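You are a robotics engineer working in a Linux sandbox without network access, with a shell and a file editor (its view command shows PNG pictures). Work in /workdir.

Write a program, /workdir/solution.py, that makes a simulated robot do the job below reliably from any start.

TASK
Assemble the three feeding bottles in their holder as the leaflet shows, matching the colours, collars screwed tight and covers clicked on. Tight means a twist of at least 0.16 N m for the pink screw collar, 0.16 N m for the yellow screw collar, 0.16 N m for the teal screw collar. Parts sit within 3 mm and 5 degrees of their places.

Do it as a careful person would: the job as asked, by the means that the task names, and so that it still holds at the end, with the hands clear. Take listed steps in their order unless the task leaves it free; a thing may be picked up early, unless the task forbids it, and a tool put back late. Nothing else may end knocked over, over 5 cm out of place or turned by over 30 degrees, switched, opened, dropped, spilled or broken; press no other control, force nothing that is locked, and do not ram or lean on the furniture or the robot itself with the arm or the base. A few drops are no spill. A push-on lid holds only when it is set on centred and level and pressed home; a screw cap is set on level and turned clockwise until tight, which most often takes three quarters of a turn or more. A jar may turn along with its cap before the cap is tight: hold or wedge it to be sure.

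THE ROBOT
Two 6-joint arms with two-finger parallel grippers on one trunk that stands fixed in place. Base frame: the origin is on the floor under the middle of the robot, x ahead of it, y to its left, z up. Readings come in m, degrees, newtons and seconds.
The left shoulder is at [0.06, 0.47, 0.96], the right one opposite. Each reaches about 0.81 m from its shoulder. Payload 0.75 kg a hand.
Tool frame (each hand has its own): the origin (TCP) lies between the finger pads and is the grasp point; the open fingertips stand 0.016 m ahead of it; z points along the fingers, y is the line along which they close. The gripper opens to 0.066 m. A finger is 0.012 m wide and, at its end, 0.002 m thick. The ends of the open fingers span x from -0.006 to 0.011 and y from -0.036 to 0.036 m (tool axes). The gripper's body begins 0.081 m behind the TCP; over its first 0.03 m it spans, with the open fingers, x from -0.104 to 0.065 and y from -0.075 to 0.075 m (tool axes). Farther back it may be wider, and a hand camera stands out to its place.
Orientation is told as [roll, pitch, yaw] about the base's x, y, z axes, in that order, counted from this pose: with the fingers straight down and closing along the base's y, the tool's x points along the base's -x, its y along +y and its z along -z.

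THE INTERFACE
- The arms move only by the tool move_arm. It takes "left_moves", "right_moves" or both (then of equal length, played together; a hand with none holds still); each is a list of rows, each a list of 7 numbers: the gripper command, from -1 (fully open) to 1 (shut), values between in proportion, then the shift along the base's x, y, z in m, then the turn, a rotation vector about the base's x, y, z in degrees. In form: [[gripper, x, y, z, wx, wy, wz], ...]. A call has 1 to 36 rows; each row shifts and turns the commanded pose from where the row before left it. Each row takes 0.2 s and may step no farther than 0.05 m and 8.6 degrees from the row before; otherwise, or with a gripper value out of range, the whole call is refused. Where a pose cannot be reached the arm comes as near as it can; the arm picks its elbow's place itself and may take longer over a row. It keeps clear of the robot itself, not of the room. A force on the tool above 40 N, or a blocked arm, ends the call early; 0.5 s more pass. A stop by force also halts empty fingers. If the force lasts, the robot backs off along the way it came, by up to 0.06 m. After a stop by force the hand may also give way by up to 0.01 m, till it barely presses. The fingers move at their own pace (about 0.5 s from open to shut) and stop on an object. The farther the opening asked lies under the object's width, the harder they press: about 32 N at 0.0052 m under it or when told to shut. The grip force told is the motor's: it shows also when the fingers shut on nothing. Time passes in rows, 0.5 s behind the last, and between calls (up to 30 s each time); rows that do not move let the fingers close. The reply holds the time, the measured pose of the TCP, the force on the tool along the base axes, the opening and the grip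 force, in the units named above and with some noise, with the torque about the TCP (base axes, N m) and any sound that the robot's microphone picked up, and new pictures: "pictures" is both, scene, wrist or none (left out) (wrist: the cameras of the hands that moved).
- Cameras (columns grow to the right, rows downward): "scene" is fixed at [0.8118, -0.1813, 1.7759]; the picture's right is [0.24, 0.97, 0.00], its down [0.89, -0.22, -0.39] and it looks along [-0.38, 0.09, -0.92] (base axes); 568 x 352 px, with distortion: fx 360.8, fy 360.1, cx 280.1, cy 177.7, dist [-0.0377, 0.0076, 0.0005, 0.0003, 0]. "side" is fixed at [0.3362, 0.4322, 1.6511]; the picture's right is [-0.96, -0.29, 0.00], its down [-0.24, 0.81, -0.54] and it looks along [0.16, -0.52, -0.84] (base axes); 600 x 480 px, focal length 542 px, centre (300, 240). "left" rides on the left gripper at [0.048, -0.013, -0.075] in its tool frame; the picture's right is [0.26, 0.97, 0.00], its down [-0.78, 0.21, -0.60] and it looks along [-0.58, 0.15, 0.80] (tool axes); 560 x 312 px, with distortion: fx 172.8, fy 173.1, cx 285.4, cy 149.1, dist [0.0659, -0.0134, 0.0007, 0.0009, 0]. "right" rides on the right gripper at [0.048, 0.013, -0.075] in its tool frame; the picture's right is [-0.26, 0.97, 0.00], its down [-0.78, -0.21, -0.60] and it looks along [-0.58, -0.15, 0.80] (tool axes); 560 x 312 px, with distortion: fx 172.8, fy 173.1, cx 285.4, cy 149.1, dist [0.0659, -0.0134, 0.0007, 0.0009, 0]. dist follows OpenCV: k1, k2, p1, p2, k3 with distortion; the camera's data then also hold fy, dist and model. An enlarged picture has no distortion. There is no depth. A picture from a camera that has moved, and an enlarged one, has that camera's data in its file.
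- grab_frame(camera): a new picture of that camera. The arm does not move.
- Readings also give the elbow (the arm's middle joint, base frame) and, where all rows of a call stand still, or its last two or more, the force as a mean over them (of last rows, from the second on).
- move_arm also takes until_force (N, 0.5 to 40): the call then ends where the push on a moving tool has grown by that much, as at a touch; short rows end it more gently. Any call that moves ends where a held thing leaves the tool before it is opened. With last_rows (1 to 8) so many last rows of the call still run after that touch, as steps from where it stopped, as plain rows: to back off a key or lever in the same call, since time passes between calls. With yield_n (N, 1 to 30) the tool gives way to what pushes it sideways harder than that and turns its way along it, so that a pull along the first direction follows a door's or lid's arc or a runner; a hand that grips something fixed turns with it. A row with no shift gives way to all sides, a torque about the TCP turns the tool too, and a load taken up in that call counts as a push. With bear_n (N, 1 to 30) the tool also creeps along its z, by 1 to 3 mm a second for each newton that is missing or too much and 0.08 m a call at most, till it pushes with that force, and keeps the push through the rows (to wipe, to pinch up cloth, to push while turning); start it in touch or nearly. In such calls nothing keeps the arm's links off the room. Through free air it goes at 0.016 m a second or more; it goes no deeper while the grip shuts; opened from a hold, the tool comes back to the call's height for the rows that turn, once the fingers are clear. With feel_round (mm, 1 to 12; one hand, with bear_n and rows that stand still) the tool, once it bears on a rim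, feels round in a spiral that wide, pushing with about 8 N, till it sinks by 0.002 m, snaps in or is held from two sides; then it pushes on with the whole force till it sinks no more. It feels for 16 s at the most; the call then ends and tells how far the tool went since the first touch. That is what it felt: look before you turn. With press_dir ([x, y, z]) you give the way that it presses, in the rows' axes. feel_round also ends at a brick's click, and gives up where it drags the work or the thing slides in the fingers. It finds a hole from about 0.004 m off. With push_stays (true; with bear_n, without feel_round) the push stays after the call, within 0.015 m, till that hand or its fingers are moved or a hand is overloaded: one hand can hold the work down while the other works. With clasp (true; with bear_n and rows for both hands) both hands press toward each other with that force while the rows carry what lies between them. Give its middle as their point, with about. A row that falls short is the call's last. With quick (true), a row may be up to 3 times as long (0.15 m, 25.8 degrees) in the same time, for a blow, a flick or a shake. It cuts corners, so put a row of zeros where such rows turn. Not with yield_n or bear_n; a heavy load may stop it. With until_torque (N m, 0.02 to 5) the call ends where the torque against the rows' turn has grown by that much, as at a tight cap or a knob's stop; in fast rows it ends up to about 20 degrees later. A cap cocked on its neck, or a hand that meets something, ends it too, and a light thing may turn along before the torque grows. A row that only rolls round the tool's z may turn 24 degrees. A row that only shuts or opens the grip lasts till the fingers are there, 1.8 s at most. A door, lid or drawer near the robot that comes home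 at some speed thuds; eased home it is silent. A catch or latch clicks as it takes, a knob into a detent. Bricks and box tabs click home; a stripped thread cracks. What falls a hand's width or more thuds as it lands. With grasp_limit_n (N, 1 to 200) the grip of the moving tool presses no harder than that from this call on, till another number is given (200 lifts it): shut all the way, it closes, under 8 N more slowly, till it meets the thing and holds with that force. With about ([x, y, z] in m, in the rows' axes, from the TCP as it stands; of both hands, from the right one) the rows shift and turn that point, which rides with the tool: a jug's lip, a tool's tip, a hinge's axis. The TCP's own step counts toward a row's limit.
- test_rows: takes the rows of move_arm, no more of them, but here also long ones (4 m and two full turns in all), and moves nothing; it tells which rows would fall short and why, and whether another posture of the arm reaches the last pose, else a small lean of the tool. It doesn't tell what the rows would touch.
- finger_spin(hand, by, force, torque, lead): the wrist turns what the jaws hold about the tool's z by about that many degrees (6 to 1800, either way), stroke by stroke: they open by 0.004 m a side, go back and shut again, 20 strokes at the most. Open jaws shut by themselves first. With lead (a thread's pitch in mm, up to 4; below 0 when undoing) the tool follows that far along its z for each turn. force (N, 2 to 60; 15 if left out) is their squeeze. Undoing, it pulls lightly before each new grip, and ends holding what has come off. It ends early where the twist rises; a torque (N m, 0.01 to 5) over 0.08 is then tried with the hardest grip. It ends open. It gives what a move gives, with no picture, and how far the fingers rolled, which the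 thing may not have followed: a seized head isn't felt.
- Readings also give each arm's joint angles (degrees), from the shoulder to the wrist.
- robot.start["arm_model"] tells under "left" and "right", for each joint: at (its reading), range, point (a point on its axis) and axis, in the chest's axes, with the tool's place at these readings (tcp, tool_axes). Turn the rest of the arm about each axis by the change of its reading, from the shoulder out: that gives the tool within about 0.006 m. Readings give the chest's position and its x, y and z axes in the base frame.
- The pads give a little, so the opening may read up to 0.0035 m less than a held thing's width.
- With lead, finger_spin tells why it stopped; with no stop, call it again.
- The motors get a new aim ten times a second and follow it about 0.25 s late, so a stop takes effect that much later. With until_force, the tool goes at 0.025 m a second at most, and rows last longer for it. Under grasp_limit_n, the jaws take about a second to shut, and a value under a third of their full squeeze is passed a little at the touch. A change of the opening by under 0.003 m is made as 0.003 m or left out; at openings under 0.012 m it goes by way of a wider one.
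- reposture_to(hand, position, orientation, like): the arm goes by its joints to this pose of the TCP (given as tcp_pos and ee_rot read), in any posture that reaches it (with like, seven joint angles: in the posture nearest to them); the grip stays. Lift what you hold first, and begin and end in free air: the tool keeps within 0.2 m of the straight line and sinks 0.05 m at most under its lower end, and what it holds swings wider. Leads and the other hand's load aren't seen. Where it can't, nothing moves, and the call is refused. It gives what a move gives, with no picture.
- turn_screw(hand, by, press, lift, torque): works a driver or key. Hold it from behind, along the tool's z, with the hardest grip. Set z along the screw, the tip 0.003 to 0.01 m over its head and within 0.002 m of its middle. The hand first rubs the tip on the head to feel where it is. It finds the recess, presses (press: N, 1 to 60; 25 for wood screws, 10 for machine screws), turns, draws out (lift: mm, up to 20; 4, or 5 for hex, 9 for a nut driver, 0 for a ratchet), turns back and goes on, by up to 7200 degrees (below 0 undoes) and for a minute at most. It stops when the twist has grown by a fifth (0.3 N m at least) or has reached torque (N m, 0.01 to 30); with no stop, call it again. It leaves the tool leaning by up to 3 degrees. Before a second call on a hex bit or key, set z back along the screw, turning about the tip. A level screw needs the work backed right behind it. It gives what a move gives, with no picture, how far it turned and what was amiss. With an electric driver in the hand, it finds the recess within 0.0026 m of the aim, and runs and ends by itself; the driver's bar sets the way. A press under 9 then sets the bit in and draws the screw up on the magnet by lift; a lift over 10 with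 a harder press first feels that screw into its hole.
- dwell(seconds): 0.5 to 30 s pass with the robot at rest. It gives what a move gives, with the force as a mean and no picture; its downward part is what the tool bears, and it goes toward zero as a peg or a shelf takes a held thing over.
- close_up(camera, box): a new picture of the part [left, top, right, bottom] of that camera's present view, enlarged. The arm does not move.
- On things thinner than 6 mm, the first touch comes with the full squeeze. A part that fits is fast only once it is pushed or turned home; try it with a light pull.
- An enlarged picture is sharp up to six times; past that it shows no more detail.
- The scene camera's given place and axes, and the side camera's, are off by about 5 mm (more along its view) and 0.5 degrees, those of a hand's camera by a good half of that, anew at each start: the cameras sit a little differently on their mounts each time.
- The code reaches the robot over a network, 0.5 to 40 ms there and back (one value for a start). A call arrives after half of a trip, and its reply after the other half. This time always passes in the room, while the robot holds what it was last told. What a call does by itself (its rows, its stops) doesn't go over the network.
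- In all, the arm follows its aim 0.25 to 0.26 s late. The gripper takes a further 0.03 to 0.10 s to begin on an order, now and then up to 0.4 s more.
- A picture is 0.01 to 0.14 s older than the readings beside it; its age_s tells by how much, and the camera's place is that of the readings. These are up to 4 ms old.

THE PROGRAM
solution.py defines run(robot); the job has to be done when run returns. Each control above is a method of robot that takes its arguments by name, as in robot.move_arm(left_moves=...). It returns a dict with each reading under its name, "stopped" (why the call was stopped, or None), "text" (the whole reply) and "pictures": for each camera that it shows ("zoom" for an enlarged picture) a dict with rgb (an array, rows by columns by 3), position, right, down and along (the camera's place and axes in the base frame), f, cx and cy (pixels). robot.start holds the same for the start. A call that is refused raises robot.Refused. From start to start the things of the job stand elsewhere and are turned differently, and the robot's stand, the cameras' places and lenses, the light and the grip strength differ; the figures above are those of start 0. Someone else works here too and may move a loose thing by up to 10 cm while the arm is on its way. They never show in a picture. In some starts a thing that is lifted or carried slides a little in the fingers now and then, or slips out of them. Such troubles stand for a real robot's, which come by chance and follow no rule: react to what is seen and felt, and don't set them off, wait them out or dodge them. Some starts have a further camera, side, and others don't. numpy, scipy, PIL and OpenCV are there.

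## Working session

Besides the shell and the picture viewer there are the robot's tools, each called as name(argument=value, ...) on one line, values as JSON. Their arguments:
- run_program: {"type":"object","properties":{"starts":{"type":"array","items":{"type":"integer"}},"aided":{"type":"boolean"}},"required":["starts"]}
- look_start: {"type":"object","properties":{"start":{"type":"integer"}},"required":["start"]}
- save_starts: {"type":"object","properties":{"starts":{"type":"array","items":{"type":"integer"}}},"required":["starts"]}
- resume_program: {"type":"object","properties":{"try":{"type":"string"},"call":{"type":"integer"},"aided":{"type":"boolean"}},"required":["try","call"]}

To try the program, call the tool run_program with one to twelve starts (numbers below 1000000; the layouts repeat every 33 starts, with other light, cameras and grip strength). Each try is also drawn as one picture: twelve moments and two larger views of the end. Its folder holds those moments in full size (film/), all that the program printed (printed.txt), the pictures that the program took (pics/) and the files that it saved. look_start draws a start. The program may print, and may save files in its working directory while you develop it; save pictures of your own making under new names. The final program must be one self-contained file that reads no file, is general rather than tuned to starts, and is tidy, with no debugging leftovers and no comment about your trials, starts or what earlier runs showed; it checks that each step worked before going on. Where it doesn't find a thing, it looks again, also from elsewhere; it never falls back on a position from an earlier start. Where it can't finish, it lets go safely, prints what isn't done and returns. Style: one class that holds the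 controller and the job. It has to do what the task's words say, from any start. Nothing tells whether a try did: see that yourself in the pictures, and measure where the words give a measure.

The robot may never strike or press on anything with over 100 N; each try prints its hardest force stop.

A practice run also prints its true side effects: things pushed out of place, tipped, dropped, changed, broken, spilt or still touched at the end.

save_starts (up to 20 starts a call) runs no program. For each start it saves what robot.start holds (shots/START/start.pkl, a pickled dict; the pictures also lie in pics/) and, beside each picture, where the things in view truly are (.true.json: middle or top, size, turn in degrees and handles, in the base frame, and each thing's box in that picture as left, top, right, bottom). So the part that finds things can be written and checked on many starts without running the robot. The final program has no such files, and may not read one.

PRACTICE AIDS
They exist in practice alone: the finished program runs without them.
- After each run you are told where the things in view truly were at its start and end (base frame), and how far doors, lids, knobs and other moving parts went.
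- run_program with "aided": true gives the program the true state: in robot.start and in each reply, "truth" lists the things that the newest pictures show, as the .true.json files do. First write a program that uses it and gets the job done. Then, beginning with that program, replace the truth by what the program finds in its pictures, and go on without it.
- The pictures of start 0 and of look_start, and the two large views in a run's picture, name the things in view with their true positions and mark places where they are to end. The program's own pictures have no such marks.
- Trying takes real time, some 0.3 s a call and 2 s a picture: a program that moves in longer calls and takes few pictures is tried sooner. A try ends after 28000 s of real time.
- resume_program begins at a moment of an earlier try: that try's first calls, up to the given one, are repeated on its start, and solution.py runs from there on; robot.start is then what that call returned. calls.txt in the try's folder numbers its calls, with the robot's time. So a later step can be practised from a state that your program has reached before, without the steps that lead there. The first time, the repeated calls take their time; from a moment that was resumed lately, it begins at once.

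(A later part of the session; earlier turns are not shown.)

```bash
cd /workdir/dev; cat src/40_vision.py
```

```text
# ---------------------------------------------------------------- pictures

def picture_pose(picture):
    left, _, right = np.linalg.svd(np.c_[picture["right"], picture["down"], picture["along"]])
    return frame(picture["position"], left @ right)


def lens_of(picture):
    return Record(f=np.array([picture["f"], picture.get("fy", picture["f"])]), dist=picture.get("dist"),
                  centre=np.array([picture["cx"], picture["cy"]]) - 0.5, size=np.array(picture["rgb"].shape[1::-1]))


def make_view(picture, gain, T):
    """A picture, colour balanced, with its lens and the camera's pose."""
    rgb = cv2.GaussianBlur(picture["rgb"].astype(np.float32), (0, 0), 0.7) * np.float32(gain)
    code = tint_code(rgb)
    seen = (1 - PAINT_ODDS[code, PAINT["dark"]]) * (picture["rgb"].max(-1) > 0)
    return Record(**vars(lens_of(picture)), T=T, rgb=rgb, code=code, seen=seen.astype(np.float32), doubt=0.0)


def stitch(pictures):
    """Enlarged pictures of one fixed camera joined into one; what none of them shows is black."""
    f = pictures[0]["f"]
    corners = np.array([(corner - [p["cx"], p["cy"]]) * f / p["f"]
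                        for p in pictures for corner in (np.zeros(2), lens_of(p).size)])
    centre = -corners.min(0)
    width, height = np.ceil(np.ptp(corners, axis=0)).astype(int)
    canvas = np.zeros((height, width, 3), np.uint8)
    for p in pictures:
        scale = f / p["f"]
        shift = centre - 0.5 - scale * lens_of(p).centre
        cv2.warpAffine(p["rgb"], np.c_[np.eye(2) * scale, shift], (width, height), canvas,
                       borderMode=cv2.BORDER_TRANSPARENT)
    return dict(pictures[0], rgb=canvas, cx=centre[0], cy=centre[1])


def depth(view, points):
    return (points - view.T[:3, 3]) @ view.T[:3, 2]


def project(view, points):
    local = (points - view.T[:3, 3]) @ view.T[:3, :3]
    xy = local[..., :2] / np.maximum(local[..., 2:], 1e-3)
    if view.dist is not None:
        k1, k2, p1, p2 = view.dist[:4]
        x, y = np.moveaxis(np.clip(xy, -2, 2), -1, 0)
        r2 = np.minimum(x * x + y * y, 4)
        xy = xy * (1 + r2 * (k1 + r2 * k2))[..., None] + np.stack(
            [2 * p1 * x * y + p2 * (r2 + 2 * x * x), p1 * (r2 + 2 * y * y) + 2 * p2 * x * y], -1)
    return xy * view.f + view.centre


def in_view(view, pixels, border=2):
    return ((pixels >= border) & (pixels < view.size - 1 - border)).all(-1)


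def point_at_height(view, pixels, height):
    """Where the sight lines through pixels of an undistorted view come down to a height."""
    rays = np.concatenate([(pixels - view.centre) / view.f, np.ones_like(pixels[..., :1])], -1) @ view.T[:3, :3].T
    return view.T[:3, 3] + rays * (height - view.T[2, 3]) / np.minimum(rays[..., 2:], -1e-3)


def sample(image, pixels):
    pixels = np.float32(np.clip(pixels, -1e4, 1e4))
    return cv2.remap(image, pixels[..., 0], pixels[..., 1], cv2.INTER_LINEAR, borderMode=cv2.BORDER_REPLICATE)


def paint_map(view, paint):
    return PAINT_ODDS[view.code, paint].astype(np.float32) * view.seen


def box_corners(middle, half):
    return middle + half * (np.indices((2, 2, 2)).reshape(3, -1).T * 2 - 1)


def hide(view, points, margin=2):
    """Mark what lies within the outline of the points as telling nothing."""
    if (depth(view, points) > 0.01).all():
        outline = cv2.convexHull(np.int32(np.clip(project(view, points), -1e4, 1e4)))
        cv2.fillConvexPoly(view.seen, outline, 0)
        cv2.polylines(view.seen, [outline], True, 0, 2 * margin)


# ---------------------------------------------------------------- fitting shapes to edges
# An edge table has a row for each point on an edge: place, tangent, way out, inner paint, outer paint.

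def blocked(shape, section, points, eye):
    """Whether that section of the shape hides each point from the eye, all in the shape's frame."""
    rays = unit(eye - points)
    nearest = ((shape.middle - points) * rays).sum(1)
    chord = shape.radius ** 2 + shape.height ** 2 / 4 - norm(points + rays * nearest[:, None] - shape.middle) ** 2
    half = np.sqrt(np.maximum(chord, 0))
    enter, leave = np.maximum(nearest - half, 0.5 * MM), np.minimum(nearest + half, norm(eye - points))
    result = leave > enter
    reach = enter[result, None] + (leave - enter)[result, None] * np.linspace(0, 1, 48) ** 1.3
    result[result] = section[section_cells(shape, points[result, None] + rays[result, None] * reach[..., None])].any(1)
    return result


def shape_edges(shape, eye, spacing):
    """Edge table of the outline, creases and colour borders that the eye sees of a turned shape."""
    rows = []
    distance, bearing = np.hypot(eye[0], eye[1]), np.arctan2(eye[1], eye[0])
    paints = np.where(shape.paint == PAINT["glass"], PAINT["any"], shape.paint)

    def add(radius, height, angle, tangent, out, inner, outer):
        cos, sin, one = np.cos(angle), np.sin(angle), np.ones_like(angle)
        way = [-sin, cos, 0 * one] if tangent is None else [tangent[0] * cos, tangent[0] * sin, tangent[1] * one]
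        rows.append(np.stack([radius * cos, radius * sin, height * one, *way, out[0] * cos, out[0] * sin,
                              out[1] * one, inner * one, outer * one], 1))

    for k, (corner, end, along, normal, paint) in enumerate(
            zip(shape.start, shape.end, shape.along, shape.normal, paints)):
        radius, height = corner
        if radius > 0:
            along0, normal0, paint0 = shape.along[k - 1], shape.normal[k - 1], paints[k - 1]
            angle = bearing + np.linspace(0, 2 * np.pi, int(2 * np.pi * radius / spacing) + 6, endpoint=False)
            sight = np.c_[distance * np.cos(angle - bearing) - radius, np.full(len(angle), eye[2] - height)]
            facing0, facing = (sight @ np.c_[normal0, normal] / np.hypot(distance, eye[2] - height)).T
            convex = along0 @ normal > 0
            rim, both = convex & (facing0 * facing < 0), (facing0 > 0.12) & (facing > 0.12)
            add(radius, height, angle[rim], None, unit(normal0 + normal),
                np.where(facing0[rim] > 0, paint0, paint), PAINT["other"])
            if paint0 != paint:
                add(radius, height, angle[both], None, unit(along0 + along) * (1 if paint0 > paint else -1),
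                    max(paint0, paint), PAINT["other"])
            elif convex and along0 @ along < 0.75:
                add(radius, height, angle[both], None, unit(normal0 + normal), paint, PAINT["any"])
        count = int(norm(end - corner) / spacing + 0.5)
        if normal[0] > 0.05 and count:
            cosine = (normal[0] * radius + normal[1] * (height - eye[2])) / (normal[0] * max(distance, 1e-6))
            if abs(cosine) < 1:
                place = corner + (end - corner) * np.tile((np.arange(count) + 0.5) / count, 2)[:, None]
                add(*place.T, bearing + np.repeat([1, -1], count) * np.arccos(cosine), along, normal, paint,
                    PAINT["other"])
    edges = np.vstack(rows)
    edges = edges[~blocked(shape, shape.section, edges[:, :3] + edges[:, 6:9] * 0.5 * MM, eye)]
    if shape.main_paint == PAINT["glass"] and eye[2] > 0.3 * distance:
        add(*GLASS_FLOOR, bearing + np.arange(2, 2 * np.pi - 2, spacing / GLASS_FLOOR[0]), None, (1, 0), PAINT["any"],
            PAINT["other"])
        edges = np.vstack([edges, rows[-1][~blocked(shape, shape.opaque, rows[-1][:, :3], eye)]])
    return edges


def unblocked(edges, T, eye, others):
    """The rows of an edge table (frame T) that no other body, given as (shape, pose), hides."""
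    for shape, pose in others:
        to_shape = inverse(pose) @ T
        points = apply(to_shape, edges[:, :3] + edges[:, 6:9] * 0.5 * MM)
        edges = edges[~blocked(shape, shape.opaque, points, apply(to_shape, eye))]
    return edges


def stack_edges(members, others=(), spacing=2 * MM):
    """Edge model of shapes on one axis, given as (shape, height), that other bodies may hide."""
    def edges(T, eye):
        tables = []
        for shape, height in members:
            table = shape_edges(shape, eye - UP * height, spacing)
            table[:, 2] += height
            mates = [(mate, T @ frame(UP * level)) for mate, level in members if mate is not shape]
            tables.append(unblocked(table, T, eye, mates))
        return unblocked(np.vstack(tables), T, eye, others)
    return edges


def squeezed(model, direction, share):
    """An edge model pressed to a share of its width along a direction."""
    def edges(T, eye):
        local = direction @ T[:3, :3]
        scale = np.eye(3) + (share - 1) * np.outer(local, local)
        table = model(T, np.linalg.solve(scale, eye))
        return np.c_[table[:, :3] @ scale, table[:, 3:6] @ scale, table[:, 6:]]
    return edges


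def rectangle_edges(middle, half, inner, outer):
    tables = []
    for axis, sign in ((0, 1), (0, -1), (1, 1), (1, -1)):
        out, tangent = sign * np.eye(3)[axis], np.eye(3)[1 - axis]
        places = middle + out * half[axis] + tangent * np.arange(0.003 - half[1 - axis], half[1 - axis], 0.006)[:, None]
        tables.append(np.c_[places, np.tile(np.r_[tangent, out, PAINT[inner], PAINT[outer]], (len(places), 1))])
    return np.vstack(tables)


def board_edges(T, eye):
    """Edge model of the mat, the holder's plate and its coloured rings."""
    tables = [rectangle_edges(-0.8 * MM * UP, (0.1568, 0.347), "mat", "wood"),
              rectangle_edges(HOLDER[0] + UP * HOLDER[1], HOLDER[1], "white", "mat")]
    for colour, place in RING_PLACES.items():
        ring = shape_edges(SHAPES["ring", colour], eye - place[:3, 3], 4 * MM)
        ring[:, :3] += place[:3, 3]
        tables.append(ring[ring[:, 9] == PAINT[colour]])
    return np.vstack(tables)


def match_edges(view, edges, T, reach):
    """Search across each model edge, up to reach pixels, for the picture's edge.

    Returns the points, their pixel shifts per metre, the offsets found, their weights, and which are in sight.
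    """
    points = apply(T, edges[:, :3])
    pixels = project(view, points)
    keep = in_view(view, pixels) & (depth(view, points) > 0.01)
    edges, points, pixels = edges[keep], points[keep], pixels[keep]
    if not len(edges):
        return None
    slope = np.stack([project(view, points + step) - pixels for step in np.eye(3) * 1e-4], -1) / 1e-4
    tangent = unit(np.einsum("nij,nj->ni", slope, edges[:, 3:6] @ T[:3, :3].T))
    across = np.c_[tangent[:, 1], -tangent[:, 0]]
    outward = np.einsum("ni,nij,nj->n", across, slope, edges[:, 6:9] @ T[:3, :3].T)
    across[outward < 0] *= -1
    step = max(0.7, reach / 14)
    offsets = np.arange(-int(reach / step) - 5, int(reach / step) + 6) * step
    line = pixels[:, None] + across[:, None] * offsets[:, None]
    colours = (sample(view.rgb, line + tangent[:, None]) + sample(view.rgb, line - tangent[:, None])) / 2
    seen, code, offsets = sample(view.seen, line), tint_code(colours), offsets[4:-4]
    inner, outer = edges[:, 9:10].astype(int), edges[:, 10:11].astype(int)
    inside = PAINT_ODDS[code, inner].astype(np.float32)
    outside = np.where(outer == PAINT["other"], 1 - 0.6 * inside * (inner > 0), 0.3 + 0.7 * PAINT_ODDS[code, outer])
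    fits = np.maximum(inside[:, :-8], inside[:, 2:-6]) * np.maximum(outside[:, 8:], outside[:, 6:-2])
    fits += view.doubt * (1 - fits)
    clear = np.minimum(seen[:, :-8], np.where(outer == PAINT["any"], 1, seen[:, 8:]))
    contrast = norm(colours[:, 2:] - colours[:, :-2])
    before, here, after = contrast[:, 2:-4], contrast[:, 3:-3], contrast[:, 4:-2]
    score = here / (here + 14) * fits * clear * ((here >= before) & (here > after) & (here > 2.5))
    best = np.arange(len(edges)), np.argmax(score * np.exp(-0.7 * (offsets / reach) ** 2), 1)
    bend = np.minimum(before[best] - 2 * here[best] + after[best], -1e-6)
    found = offsets[best[1]] + step * np.clip(0.5 * (before[best] - after[best]) / bend, -0.5, 0.5)
    return (points, np.einsum("ni,nij->nj", across, slope), found, np.where(score[best] > 0.08, score[best], 0),
            clear[:, len(offsets) // 2] > 0.5)


def align(views, model, T, pivot, spread, reaches, grain=0.0):
    """Move a model from pose T until its edges fit the views.

    spread: how far T may be off (3 shifts of the pivot, 3 turns); reaches: the search widths in pixels;
    grain: the size, in metres, of the errors that the model itself has.
    """
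    start, prior = T @ frame(pivot), np.diag(np.asarray(spread, float) ** -2)
    fit = Record(T=T, support=0.0, count=0, information=prior)
    for reach in reaches:
        matches = [match_edges(view, model(fit.T, apply(inverse(fit.T), view.T[:3, 3])), fit.T, reach)
                   for view in views]
        if not any(matches):
            break
        points, slope, offset, weight, clear = map(np.concatenate, zip(*filter(None, matches)))
        pose = fit.T @ frame(pivot)
        jacobian, moved, step = np.c_[slope, np.cross(points - pose[:3, 3], slope)], difference(pose, start), np.zeros(6)
        sharp = np.maximum(0.6, grain * norm(slope))
        for share in (0.6, 0.35, 0.2, 0.15):
            scale = np.maximum(share * reach, sharp)
            trust = weight / (1 + ((offset - jacobian @ step) / scale) ** 2) ** 2 / (8 * scale ** 2)
            information = jacobian.T @ (jacobian * trust[:, None]) + prior
            step = np.linalg.solve(information, jacobian.T @ (trust * offset) - prior @ moved)
        good = (weight > 0) & clear & (np.abs(offset - jacobian @ step) < 2 * sharp)
        fit = Record(T=displaced(pose, step) @ frame(-pivot), support=good.sum() / max(clear.sum(), 20),
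                     count=int(good.sum()), information=information)
    return fit


# ---------------------------------------------------------------- finding shapes by their colours

def stencil(shape, elevation):
    """How a shape looks from that many degrees above its equator: flat points, their paints and weights.

    Points with negative weights form a halo round it, where its paint should not be.
    """
    if elevation not in shape.stencils:
        sight = np.array([np.cos(elevation * DEG), 0, np.sin(elevation * DEG)])
        axes = np.array([[0, 1, 0], [-sight[2], 0, sight[0]]])
        facets = []
        for start, end, normal, paint in zip(shape.start, shape.end, shape.normal, shape.paint):
            lower, upper, normals = (circle(*ring, 24) for ring in (start, end, normal))
            for k in np.flatnonzero((normals + np.roll(normals, 1, 0)) @ sight > 0):
                facet = np.array([lower[k - 1], lower[k], upper[k], upper[k - 1]]) - shape.middle
                facets.append(((paint != shape.main_paint, facet.mean(0) @ sight), facet @ axes.T, paint))
        image = np.zeros((141, 141), np.uint8)
        for _, facet, paint in sorted(facets, key=lambda entry: entry[0]):
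            cv2.fillConvexPoly(image, np.int32((facet / MM + 70) * 16), int(paint), shift=4)
        gap = cv2.distanceTransform(np.uint8(image == 0), cv2.DIST_L2, 3)
        pitch = 4 if shape.main_paint == PAINT["glass"] else 3
        rows, columns = np.nonzero(((gap == 0) | ((gap > 2) & (gap < 7)))[1::pitch, 1::pitch])
        rows, columns = rows * pitch + 1, columns * pitch + 1
        paints = image[rows, columns]
        weights = np.where(paints == 0, -0.6, np.where(paints == shape.main_paint, 1, 2.5)) * pitch ** 2
        shape.stencils[elevation] = (np.c_[columns - 70, rows - 70] * MM, np.where(paints, paints, shape.main_paint),
                                     weights)
    return shape.stencils[elevation]


def likeness(views, shape, T, shifts=np.zeros((1, 3))):
    """For each shift of pose T: the area (mm^2) of colour that the shape explains, and that as a share."""
    middle, axis = apply(T, shape.middle), T[:3, 2]
    total, sight_share, area = 0, 0, 0
    for view in views:
        sight = unit(view.T[:3, 3] - middle)
        flat, paints, weights = stencil(shape, 6 * int(round(np.arcsin(np.clip(sight @ axis, -1, 1)) / (6 * DEG))))
        sideways = unit(np.cross(axis, sight) + 1e-9)
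        pixels = project(view, middle + flat @ np.array([sideways, np.cross(sight, sideways)]) + shifts[:, None])
        columns, rows = np.moveaxis(np.clip(pixels + 0.5, 0, view.size - 1).astype(int), -1, 0)
        seen, body = view.seen[rows, columns] * in_view(view, pixels, 0), np.maximum(weights, 0)
        total = total + (seen * (PAINT_ODDS[view.code[rows, columns], paints] - 0.3 * (weights > 0))) @ weights
        sight_share, area = sight_share + seen @ body / body.sum(), area + seen @ body
    return total / np.maximum(sight_share, 1), total / (0.7 * np.maximum(area, 300)) * np.minimum(2 * sight_share, 1)


def grid_shifts(radius, pitch):
    line = np.arange(-round(radius / pitch), round(radius / pitch) + 1) * pitch
    shifts = np.stack(np.meshgrid(line, line, [0.0]), -1).reshape(-1, 3)
    return shifts[norm(shifts) < radius + pitch / 2]


def search(views, kind, shape, place, radius, board):
    """For each way that the part can rest, its best pose near a place, as (area explained, pose), best first."""
    def best(anchor, headings, tilts, supports, shifts):
        options = []
        for heading in headings if tilts[0] % 180 else [0]:
            T = resting_pose(shape, anchor, heading, tilts, board, supports)
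            scores = likeness(views, shape, T, shifts)[0]
            options.append((scores.max(), heading, frame(shifts[scores.argmax()]) @ T))
        return max(options, key=lambda option: option[0])

    def uneven(anchor, supports, span):
        return np.ptp(ground_height(apply(inverse(board), anchor + grid_shifts(span, span / 3)), supports)) > 0

    results = []
    for tilt, low, high in RESTS[kind]:
        leaning = 0 < tilt < 60
        supports = (BOARD, JIG, RACK) if leaning and kind == "tube" else (BOARD, JIG)
        props = supports[1:] if kind == "tube" else supports
        if leaning and not uneven(place, props, radius + 0.025):
            continue
        count = 24 if shape.height > 0.06 else 8 if leaning else 12
        pitch = 2 * np.pi / count
        _, heading, T = best(place, np.arange(count) * pitch, [tilt], None, grid_shifts(radius, max(radius / 4, 5 * MM)))
        anchor = apply(T, shape.anchor)
        if leaning and not uneven(anchor, props, 0.025):
            continue
        score, _, T = best(anchor, heading + np.arange(-2, 3) * pitch / 3, np.arange(low, high + 1, 3),
                           supports if tilt % 180 else None, grid_shifts(8 * MM, 2 * MM))
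        results.append((score, T))
    return sorted(results, key=lambda result: -result[0])


def blobs(view, paint, height, count):
    """Places at that height where a paint gathers, strongest first."""
    per_metre = view.f[0] / abs(view.T[2, 3] - height)
    size = int(per_metre * (0.04 if paint == PAINT["glass"] else 0.024)) | 1
    density = cv2.blur(paint_map(view, paint), (size, size))
    places = []
    for _ in range(count):
        _, peak, _, pixel = cv2.minMaxLoc(density)
        if peak < 0.15:
            break
        places.append(point_at_height(view, np.array(pixel, float), height))
        cv2.circle(density, pixel, int(1.2 * size), 0, -1)
    return places


def overlap(a, b):
    """Whether two parts would take up the same room."""
    points = apply(inverse(b.T) @ a.T, np.vstack([a.shape.skin, a.shape.anchor]))
    return norm(a.T[:3, 3] - b.T[:3, 3]) < 0.2 and shape_distance(b.shape, points).min() < -7 * MM


def search_widths(views, place, widest):
    """Narrowing search widths in pixels, from so many mm down, for something at a place."""
    per_metre = max(view.f[0] / norm(view.T[:3, 3] - place) for view in views)
    return np.maximum(per_metre * MM * np.array([w for w in (9, 6, 4, 2.5, 1.5, 1) if w <= widest]), 2)


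def sharpen(views, shape, T, spread, others=(), widest=6, squeeze=(UP, 1)):
    """A part's pose fitted to its edges, with measures of how well edges and colours agree."""
    fit = align(views, squeezed(stack_edges([(shape, 0)], others), *squeeze), T, shape.anchor, spread,
                search_widths(views, T[:3, 3], widest), 0.25 * MM)
    (area,), (share,) = likeness(views, shape, fit.T)
    return Record(shape=shape, T=fit.T, support=fit.support, share=share, score=area * fit.support,
                  quality=share * fit.support)


def rest_spread(T):
    return [0.006, 0.006, 0.004] + [0.06 if abs(T[2, 2]) > 0.999 else 0.2] * 3


def fit_part(views, kind, shape, place, radius, board, others=(), tries=2):
    """The part's best fitting poses near a place, found by colour and sharpened on its edges, best first."""
    options = search(views, kind, shape, place, radius, board)
    finds = [sharpen(views, shape, T, rest_spread(T), others) for score, T in options[:tries]
             if score > max(0.6 * options[0][0], 0) and likeness(views, shape, T)[1][0] > 0.15]
    return sorted(finds, key=lambda find: -find.score)


def find_parts(views, wanted, board):
    """Finds for the wanted (kind, colour) pairs, as far as the views show them."""
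    finds = []
    for kind, colour in sorted(set(wanted), key=str):
        shape, places = SHAPES[kind, colour], []
        for view, height in product(views, {"bottle": (0.035,), "tube": (0.018, 0.076)}.get(kind, (0.018,))):
            for place in blobs(view, shape.main_paint, board[2, 3] + height, 3 if kind in ("collar", "cover") else 7):
                if all(norm((place - other)[:2]) > 0.015 for other in places):
                    places.append(place)
        for place in places:
            for find in fit_part(views, kind, shape, place, 0.03 if kind == "bottle" else 0.018, board)[:1]:
                find.kind, find.colour = kind, colour
                finds.append(find)
    chosen, wanted = [], list(wanted)
    for find in sorted(finds, key=lambda find: -find.quality * find.score ** 0.5 if find.score > 0 else 0):
        if find.quality > 0.1 and (find.kind, find.colour) in wanted and not any(overlap(find, c) for c in chosen):
            wanted.remove((find.kind, find.colour))
            chosen.append(find)
    return chosen


# ---------------------------------------------------------------- the board and the leaflet

def rough_board(view, height):
    """Pose of the blue mat in a view that need not be colour balanced."""
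    pitch = 0.005
    ground = np.stack(np.meshgrid(np.arange(0.1, 0.95, pitch), np.arange(-0.7, 0.7, pitch), [height], indexing="ij"),
                      -1)[:, :, 0]
    pixels = project(view, ground)
    blue = np.float32(np.clip(10 * blueness(sample(view.rgb, pixels)), -1, 1) * in_view(view, pixels))
    cells = np.moveaxis(np.mgrid[-50:51, -80:81], 0, -1) * pitch
    options = []
    for yaw in np.arange(-15, 16, 2.5) * DEG:
        outside = (np.abs(cells @ turn(2, yaw)[:2, :2]) - BOARD[1][:2]).max(-1)
        kernel = np.select([outside < -0.03, outside < 0, outside < 0.025], [0.2, 1, -1]).astype(np.float32)
        _, score, _, (column, row) = cv2.minMaxLoc(cv2.filter2D(blue, -1, kernel, borderType=cv2.BORDER_CONSTANT))
        options.append((score, frame(ground[row, column]) @ turn(2, yaw)))
    return max(options, key=lambda option: option[0])[1]


def blueness(rgb):
    return (rgb[..., 2] - rgb[..., 0]) / (rgb.sum(-1) + 90)


def mat_colour(view, board):
    """The colour that the mat has in a view, or None if too little of it shows."""
    points = apply(board, np.moveaxis(np.mgrid[-0.14:0.14:0.01, -0.33:0.33:0.01, 0:1], 0, -1)[:, :, 0])
    pixels = project(view, points)
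    colours = sample(view.rgb, pixels)[in_view(view, pixels) & (depth(view, points) > 0) & (sample(view.seen, pixels) > 0.5)]
    if len(colours) < 100:
        return None
    return np.median(colours[blueness(colours) >= 0.5 * np.percentile(blueness(colours), 90)], 0)


def leaflet_points(rise, side):
    """Points on the sheet, from the middle of its lower edge."""
    rise, side = np.broadcast_arrays(rise, side)
    return np.stack([rise * np.cos(LEAFLET_SLOPE), side, rise * np.sin(LEAFLET_SLOPE)], -1).reshape(-1, 3)


def find_leaflet(views, board):
    """Pose of the lower edge of the leaflet that stands behind the board, or None."""
    height, half = LEAFLET_SIZE[0], LEAFLET_SIZE[1] / 2
    rise, side = np.linspace(0.008, 0.7 * height, 12)[:, None], np.linspace(0.008 - half, half - 0.008, 24)
    rim = np.vstack([leaflet_points(0.008, side), leaflet_points(rise, side[[0, -1]])])
    beside = np.vstack([leaflet_points(0, side) - [0.012, 0, 0], leaflet_points(rise, side[[0, -1]] * 1.1)])
    shifts = np.moveaxis(np.mgrid[0.16:0.34:0.005, -0.4:0.4:0.008, 0:1], 0, -1).reshape(-1, 3) - UP * BOARD_THICKNESS
    maps = [paint_map(view, PAINT["glass"]) + paint_map(view, PAINT["cream"]) / 2 - paint_map(view, PAINT["wood"])
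            for view in views]
    options = []
    for yaw in np.arange(-24, 25, 2) * DEG:
        scores = 0
        for view, whiteness in zip(views, maps):
            for points, sign in ((rim, 1), (beside, -1)):
                pixels = project(view, apply(board, apply(turn(2, yaw), points) + shifts[:, None]))
                scores = scores + sign * (sample(whiteness, pixels) * in_view(view, pixels)).mean(1)
        options.append((scores.max(), board @ frame(shifts[scores.argmax()]) @ turn(2, yaw)))
    score, pose = max(options, key=lambda option: option[0])
    return pose if score > 0.5 else None


def hide_surroundings(view, board, leaflet):
    """Leave out the holder, the leaflet and, beyond the table, all that has no strong colour."""
    pixels = np.moveaxis(np.mgrid[:view.size[0]:4.0, :view.size[1]:4.0], 0, -1).swapaxes(0, 1)
    ground = apply(inverse(board), point_at_height(view, pixels, board[2, 3] - BOARD_THICKNESS))
    table = cv2.resize(np.uint8((np.abs(ground - TABLE[0]) < TABLE[1])[..., :2].all(-1)), tuple(view.size.tolist()))
    view.seen *= np.maximum(table, sum(paint_map(view, PAINT[paint]) for paint in COLOURS + ("blue",)).clip(0, 1))
    hide(view, apply(board, box_corners(*HOLDER)))
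    for colour, place in RING_PLACES.items():
        hide(view, apply(board @ place, SHAPES["ring", colour].skin))
    if leaflet is not None:
        sheet = leaflet_points(np.array([[0], [LEAFLET_SIZE[0] + 0.02]]), np.array([-0.5, 0.5]) * LEAFLET_SIZE[1])
        hide(view, apply(leaflet, np.vstack([sheet, sheet * [1.7, 1, 0]])), 4)
```

```bash
cd /workdir/dev; cat src/50_hand.py src/70_plan.py
```

```text
# ---------------------------------------------------------------- the gripper and its grasps

FULL_GAP = 0.066
# Sections of a finger (mm, tool frame): z, x from and to, and y from and to beyond half the gap.
FINGER = np.array([(-70, -20, 22, 3, 25), (-35, -22, 27, 2, 25), (0, -11, 13, 0, 9), (16, -6, 6.5, 0, 2.5)])
# Boxes (mm, tool frame) round the rail, the two camera housings and the wrist.
HAND_BOXES = (((-28, -76, -112), (33, 76, -74)), ((-106, -24, -130), (-56, 24, -76)), ((38, -26, -97), (66, 26, -72)),
              ((-56, -26, -180), (26, 26, -112)), ((-36, -36, -235), (36, 36, -180)))
# Where each kind of part is taken (mm): height on its axis, how far ahead of the TCP that lies, its width there.
GRIPS = {"bottle": ((72, 3, 50), (55, 3, 50), (72, 9, 50)), "tube": ((77.5, 9, 36.2),), "teat": ((15.5, 9.5, 30.2),),
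         "collar": ((13, 10, 47.2),), "cover": ((22, 4, 45.4), (22, 9, 45.4))}
GRIP_FORCES = {"bottle": 16, "tube": 14, "teat": 8, "collar": 16, "cover": 14}
# For each kind (mm): its place above the bottle's foot, and how far over that place it clears what is there,
# is lined up, is lowered to, must have got to, and is let go.
SEATS = {"bottle": (0, 40, 31, 12, 18, 1), "tube": (29.8, 90, 28, 12, 22, 22), "teat": (108.6, 26, 14, -1, 4.5, 4.5),
         "collar": (95.2, 69, 27, 5, 10, 10), "cover": (112.2, 54, 12, 0, 5, 5)}
# Close fits are hooked on aslant: the tilt (degrees) and, in mm, the bore's radius, the height of the boss
# that goes into it, and how far beside the boss the low side of the rim comes down.
HOOKS = {"teat": (18, 13.5, 8.4, 4), "cover": (9, 20.5, 6, 3)}
# The collar's thread: how far it sinks and turns. The twist read when it is tight allows for the joints' friction.
THREAD_DEPTH, THREAD_TURN, TIGHT_TWIST = 6.5 * MM, 720 * DEG, 0.36
# Tipped this far on the edge of its foot, a bottle is wedged in its ring, more and more firmly.
WEDGE_TILTS, FOOT_RADIUS = np.array([7, 8, 9]) * DEG, 22.5 * MM
# How far each finger stands off a part: as it is taken (in the open, or where room is short), left, or turned.
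TAKING_MARGINS, LEAVING_MARGIN, STROKE_MARGIN = (8 * MM, 4 * MM), 5 * MM, 4 * MM


def hand_points(gap):
    """Points on the gripper's outside (tool frame), each with the room it needs and how much its room counts."""
    fingers = []
    for z in (16, 11, 5, -2, -10, -18, -26, -35, -46, -58, -70):
        x0, x1, y0, y1 = (np.interp(z, FINGER[:, 0], FINGER[:, k]) for k in range(1, 5))
        fingers += [(x, side * (y + gap / MM / 2), z) for x in np.linspace(x0, x1, 3 if z > -15 else 5)
                    for y in (y0, y1) for side in (1, -1)]
    body = []
    for low, high in HAND_BOXES:
        grid = np.stack(np.meshgrid(*(np.linspace(a, b, int((b - a) / 17) + 2) for a, b in zip(low, high))), -1)
        body.append(grid[((grid == low) | (grid == high)).any(-1)])
    points = np.vstack([fingers, *body]) * MM
    behind = 0.016 - points[:, 2]
    return np.c_[points, np.interp(behind, (0, 0.08), (MM, 4 * MM)), np.interp(behind, (0.01, 0.04), (4, 1))]


def grasp_table(poses, width, risk=0.0, slant=0.0, suits=False):
    """Grasps: tool pose in the part's frame (but for a turn about its axis), width held, risk, slant from the top,
    and whether the grasp suits the work in the holder, where the camera must see under the part."""
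    columns = dict(width=width, risk=risk, slant=slant, suits=suits)
    table = np.zeros(poses.size // 16, [("pose", float, (4, 4))] + [(name, np.asarray(column).dtype)
                                                                   for name, column in columns.items()])
    table["pose"] = poses.reshape(-1, 4, 4)
    for name, column in columns.items():
        table[name] = np.ravel(column)
    return table


def grasps_across(height, ahead, slants, skews=(0,)):
    """Tool poses that close across a part's axis, with their slants, skews, and whether the camera is underneath."""
    slant, skew, roll = np.meshgrid(np.multiply(slants, DEG), np.multiply(skews, DEG), (0, np.pi))
    poses = frame(UP * height * MM) @ turn(0, skew) @ tool_pose((0, 0, 0), 0, slant, roll) @ frame(-UP * ahead * MM)
    return poses, slant, np.abs(skew), roll == 0


@cache
def grasps(kind):
    """All grasps of a kind of part. A tube in a tight corner may be pulled out by its stem, boss or head."""
    tables = []
    for height, ahead, width in GRIPS[kind]:
        poses, slant, _, camera_under = grasps_across(height, ahead, range(0, 181, 5))
        tables.append(grasp_table(poses, width * MM, 0.0, slant, camera_under))
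    if kind == "tube":
        for height, ahead, risk in ((52, 11, 1), (36, 11, 1.5), (20, 11, 2), (55, 14, 2.5), (36, 14, 3)):
            poses, slant, skew, _ = grasps_across(height, ahead, range(30, 151, 10), (-25, 0, 25))
            tables.append(grasp_table(poses, 7.8 * MM, risk + 2 * np.abs(slant - 90 * DEG) + 3 * skew))
        tables.append(grasp_table(grasps_across(83, 15, range(15, 50, 10))[0], 25.6 * MM, 3.0))
        lean, skew, roll = np.meshgrid(np.arange(-40, 41, 20) * DEG, np.arange(-15, 16, 15) * DEG, (-90 * DEG, 90 * DEG))
        ends = frame([-0.007, 0, 0.076]) @ turn(2, lean) @ tool_pose((0, 0, 0), 0, 90 * DEG + skew, roll)
        tables.append(grasp_table(ends @ frame(-UP * 0.016), 23 * MM, 4 + 4 * np.abs(skew)))
    return np.concatenate(tables).view(np.recarray)


def opening(width, margin):
    return min(width + 2 * margin, FULL_GAP)


def strain(q):
    """How awkward postures are: 1 or more for each joint near a limit or a singularity, infinite beyond."""
    waist, shoulder, elbow, twist, pitch, roll = np.moveaxis(q / DEG, -1, 0)
    near = np.stack([(52 - elbow) / 14, (elbow - 128) / 20, (38 - pitch) / 14, (pitch - 90) / 20, (shoulder - 52) / 14,
                     (np.abs(waist) - 90) / 20, (np.abs(twist) - 90) / 45, (np.abs(roll) - 100) / 45])
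    cost = (np.maximum(near, 0) ** 2 + 6 * np.maximum(near - 1.1, 0)).sum(0) + 0.15 * (twist ** 2 + roll ** 2) / 90 ** 2
    return np.where((np.moveaxis(near, 0, -1) < (1.7, 1.15, 1.9, 1.15, 1.15, 1.15, 1.15, 1.4)).all(-1), cost, np.inf)


def tipped(foot, way, angle):
    """The foot of a bottle that is tipped sideways on its edge."""
    edge = foot[:3, 3] + FOOT_RADIUS * way
    return frame(edge, rotation(np.cross(UP, way) * angle)) @ frame(-edge) @ foot


def way_down(kind, side=None):
    """Poses of a part, from its place, on its way there. With a side, its rim dips there, is drawn against the boss
    and then levels out."""
    line_up, lowered = np.array(SEATS[kind][2:4]) * MM
    if side is None:
        return frame(UP * np.array([[line_up], [lowered]]))
    tilt, (bore, boss, beside) = HOOKS[kind][0] * DEG, np.array(HOOKS[kind][1:]) * MM
    stages = ((tilt, beside, line_up), (tilt, beside, boss - 4.5 * MM), (tilt, -2.2 * MM, boss - 4.5 * MM),
              (0, -1.7 * MM, lowered))
    return np.array([frame(side * (bore + out) + UP * up, rotation(np.cross(UP, side) * angle)) @ frame(-side * bore)
                     for angle, out, up in stages])


def backed_off(T, distance):
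    """Tool poses drawn back half along the fingers and half upward."""
    return frame(unit(UP - T[..., :3, 2]) * distance) @ T

    # ---- choosing grasps

    def rate(self, arm, T, holds, margin, bodies=None, lifts=(0,), turns=TURNS):
        """Cost of each grasp (columns) at each turn about the axis (rows) of a part at pose T, and the tool poses.

        The fingers are open by a margin, and the tool must also reach the poses lifts higher.
        Without bodies, only the ground is kept clear of.
        """
        poses = (T @ turns)[:, None] @ holds.pose
        cost = np.where((poses[..., 2, 2] < 0.05) & (np.abs(poses[..., 2, 1]) < 0.72), 0.0, np.inf)
        if abs(T[2, 2]) < 0.8:
            cost += (poses[..., 2, 1] / 0.3) ** 2
        for lift in lifts:
            usable = np.isfinite(cost)
            cost[usable] += strain(self.joints_for(arm, frame(UP * lift) @ poses[usable])) / len(lifts)
        ground = ground_height(apply(inverse(self.board), T[:3, 3]), (BOARD,) if bodies is None else ())
        for width in np.unique(holds.width):
            points = hand_points(opening(width, margin))
            usable = np.isfinite(cost) & (holds.width == width)
            lowest = (poses[usable][:, 2] @ np.c_[points[:, :3], np.ones(len(points))].T).min(1)
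            cost[usable] += np.where(lowest > self.board[2, 3] + ground, 0, np.inf)
            usable &= np.isfinite(cost)
            if bodies is not None and usable.any():
                room = np.concatenate([np.minimum(self.clearance(chunk, points, bodies, 0.012),
                                                  self.clearance(backed_off(chunk, 0.025), points, bodies, 0.012))
                                       for chunk in np.array_split(poses[usable], usable.sum() // 150 + 1)])
                cost[usable] += np.where(room > 0, 2 * (1 - room / 0.012) ** 2, np.inf)
        return cost, poses

    def seat_pose(self, kind, colour):
        return self.ring_pose(colour) @ frame(UP * SEATS[kind][0] * MM)

    def rate_seat(self, arm, kind, colour, holds):
        _, clear, _, lowered, _, drop = np.array(SEATS[kind]) * MM
        lowest = min(lowered + 2 * MM, drop)
        return self.rate(arm, frame(UP * lowest) @ self.seat_pose(kind, colour), holds, LEAVING_MARGIN, self.bodies(),
                         (0, clear - lowest))[0]

    def plan_seat(self, arm, colour):
        """The poses, from its place, by which the held part gets there; None if its grasp does not allow that."""
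        part, options = arm.held, []
        ahead = unit(np.cross(part.grasp[:3, 1], UP))
        for side in (ahead, -ahead, None) if part.kind in HOOKS else (None,):
            way = way_down(part.kind, side)
            ends = np.array([frame(rotation=way[0, :3, :3]) @ part.grasp, part.grasp])
            cost = self.rate_seat(arm, part.kind, colour, grasp_table(ends, part.width).view(np.recarray)).max(1)
            extra = 4 if side is None else ((np.arccos(-ends[0, 2, 2]) - 35 * DEG) / (45 * DEG)) ** 2
            if cost.min() < 7:
                options.append((cost.min() + extra, self.TURNS[np.argmin(cost)] @ way))
        return min(options, key=lambda option: option[0])[1] if options else None

    def seat_costs(self, arm, kind, colour):
        """For each grasp, the cost of setting the part into its place with it."""
        holds = grasps(kind)
        cost = np.full(len(holds), np.inf)
        usable = holds.suits & (holds.slant > 17 * DEG) & (holds.slant < 82 * DEG)
        cost[usable] = self.rate_seat(arm, kind, colour, holds[usable]).min(0)
        return cost + ((holds.slant - 35 * DEG) / (45 * DEG)) ** 2

    def pick_costs(self, arm, part, T, usable, careful=True, margin=TAKING_MARGINS[0]):
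        """For each of the usable grasps, the cost of taking the part from pose T with it, and the tool's pose."""
        holds = grasps(part.kind)
        cost, poses = np.full(len(holds), np.inf), np.zeros_like(holds.pose)
        if usable.any():
            bodies = self.bodies([part]) + [(part.shape, T)] if careful else None
            costs, options = self.rate(arm, T, holds[usable], margin, bodies, (0, 0.03))
            cost[usable], poses[usable] = costs.min(0), options[costs.argmin(0), np.arange(usable.sum())]
        return cost, poses

    def free_spots(self, part):
        """Places on the mat, in front of the holder or beside it, with room round them."""
        spots = np.moveaxis(np.mgrid[-0.125:0.06:0.02, -0.3:0.31:0.02, 0:1], 0, -1).reshape(-1, 3)
        room = np.minimum(box_distance(spots, *JIG) + 0.01, box_distance(spots, *RACK))
        preference = np.abs(spots[:, 1]) * 0.1 + np.maximum(spots[:, 0], 0) * 0.2
        spots = apply(self.board, spots)
        for shape, T in self.bodies([part]):
            room = np.minimum(room, norm((spots[:, None] - apply(T, shape.skin[::5]))[..., :2]).min(1))
        chosen = []
        for index in np.argsort(preference - np.minimum(room, 0.075)):
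            if room[index] > part.shape.radius + 0.012 and all(norm(spots[index] - spot) > 0.055 for spot in chosen):
                chosen.append(spots[index])
        return chosen[:8]

    def has_room(self, part, T):
        """Whether a part at pose T lies on the board, clear of everything."""
        skin = apply(T, part.shape.skin[::3])
        local = apply(inverse(self.board), skin)
        rooms = [shape_distance(shape, apply(inverse(pose), skin)).min() for shape, pose in self.neighbours(T, [part])]
        rooms += [box_distance(local, *box).min() for box in (JIG, RACK)]
        return min(rooms) > 0.008 and (np.abs(local[:, :2]) < BOARD[1][:2]).all()

    def stances(self, part, lying):
        """Ways to set a part down on the mat: its pose at rest, its pose as it is let go, and a cost."""
        kind, shape, result = part.kind, part.shape, []
        lie = next(tilt for tilt, _, _ in RESTS[kind] if tilt > 60)
        for spot in self.free_spots(part):
            if lying:
                for heading in np.arange(0, 360, 20) * DEG:
                    T = resting_pose(shape, spot, heading, [lie], self.board)
                    T = frame((spot - apply(T, shape.middle)) * [1, 1, 0]) @ T
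                    result.append((T, T, 1.0))
            elif kind != "tube":
                T = frame(spot)
                result.append((T, T, 0.0))
                for lean in {"teat": (15, 30), "collar": (15, 30), "cover": (12,)}.get(kind, ()):
                    result += [(T, resting_pose(shape, spot, heading, [lean], self.board), lean / 12)
                               for heading in np.arange(0, 360, 45) * DEG]
        return [stance for stance in result if self.has_room(part, stance[1])]

    def best_stance(self, part, offers, finishes):
        """The best way to set the part down so that some arm can then take it to its place, or None.

        offers: (arm, grasps, their costs so far); finishes: (arm, cost of seating with each grasp).
        """
        def onward(T, careful):
            key = (T.tobytes(), careful)
            if key not in known:
                known[key] = min((self.pick_costs(arm, part, T, np.isfinite(cost), careful)[0] + cost).min()
                                 for arm, cost in finishes)
            return known[key]

        def judge(stance, offer, careful):
            (rest, release, cost), (arm, holds, before) = stance, offer
            costs, poses = self.rate(arm, release, holds, LEAVING_MARGIN, self.bodies([part]) if careful else None,
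                                     (0, 0.03))
            row, index = np.unravel_index(np.argmin(costs + before), costs.shape)
            cost += costs[row, index] + before[index]
            if np.isfinite(cost):
                cost += min(onward(rest, careful), 30)
            return Record(cost=cost, arm=arm, index=index, pose=poses[row, index], rest=rest)

        known, best = {}, Record(cost=np.inf)
        for lying in (False, True):
            rough = [(judge(stance, offer, False).cost, stance, offer)
                     for stance in self.stances(part, lying) for offer in offers]
            for rank, (cost, stance, offer) in enumerate(sorted(rough, key=lambda option: option[0])[:40]):
                if cost + rank / 8 < best.cost:
                    best = min(best, judge(stance, offer, True), key=lambda option: option.cost)
            if best.cost < 8:
                break
        return best if np.isfinite(best.cost) else None

    def plan_pick(self, part, colour, detours=True):
        """How to take a part that is meant for a ring, directly or to set it down for a better grasp; or None."""
        holds = grasps(part.kind)
        finishes = [(arm, self.seat_costs(arm, part.kind, colour)) for arm in self.arms]
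        best = Record(cost=np.inf)
        for extra, margin in zip((0, 2), TAKING_MARGINS):
            for arm, finish in finishes if best.cost > extra else ():
                cost, poses = self.pick_costs(arm, part, part.T, np.isfinite(finish), margin=margin)
                cost += finish + extra
                index = np.argmin(cost)
                if cost[index] < best.cost:
                    best = Record(arm=arm, pose=poses[index], width=holds.width[index], margin=margin,
                                  cost=cost[index], direct=True)
        for extra, margin in zip((3, 5), TAKING_MARGINS) if detours else ():
            offers, poses = [], {}
            for arm in self.arms if best.cost > 2.5 * extra - 3 else ():
                cost, options = self.pick_costs(arm, part, part.T, np.ones(len(holds), bool), margin=margin)
                cost += holds.risk
                usable = np.argsort(cost)[:40]
                usable = usable[cost[usable] < cost.min() + 4]
                if len(usable):
                    offers.append((arm, holds[usable], cost[usable]))
                    poses[arm.name] = options[usable], holds.width[usable]
            stance = self.best_stance(part, offers, finishes) if offers else None
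            if stance and stance.cost + extra < best.cost:
                pose, width = (column[stance.index] for column in poses[stance.arm.name])
                best = Record(arm=stance.arm, pose=pose, width=width, margin=margin, cost=stance.cost + extra,
                              direct=False, rest=stance.rest)
        return best if np.isfinite(best.cost) else None

    def plan_strokes(self, colour, lean):
        """How to turn a collar: arm, grasp, the way to tip the bottle, and the turns at which a stroke starts and ends."""
        holds = grasps("collar")
        holds = holds[holds.suits & (holds.slant > 12 * DEG) & (holds.slant < 72 * DEG)]
        holds.pose = frame(-UP * 0.002) @ holds.pose
        foot, level = self.ring_pose(colour), frame(UP * SEATS["collar"][0] * MM)
        angles = np.arange(165, -166, -5) * DEG
        plans = []
        for arm in self.arms:
            upright = self.rate(arm, foot @ level, holds, STROKE_MARGIN, self.bodies(), (0, THREAD_DEPTH),
                                turn(2, angles))[0]
            sideways = unit(np.cross(UP, foot[:3, 3] - arm.shoulder))
            for way in (sideways, -sideways) if lean else (sideways,):
                cost = np.maximum(upright, self.rate(arm, tipped(foot, way, lean) @ level, holds, 0,
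                                                     self.bodies(self.stacks[colour]), (0,), turn(2, angles))[0])
                for steps in range(4, 10 if lean else 25):
                    worst = (np.lib.stride_tricks.sliding_window_view(cost, steps + 1, 0).max(-1) + holds.slant
                             + (12 if lean else 30) / steps)
                    first, index = np.unravel_index(worst.argmin(), worst.shape)
                    plans.append(Record(arm=arm, hold=holds.pose[index], way=way, lean=lean, cost=worst.min(),
                                        first=angles[first], last=angles[first + steps]))
        best = min(plans, key=lambda plan: plan.cost)
        if not np.isfinite(best.cost):
            raise RuntimeError(f"there is no way to turn the {colour} collar")
        return best
```

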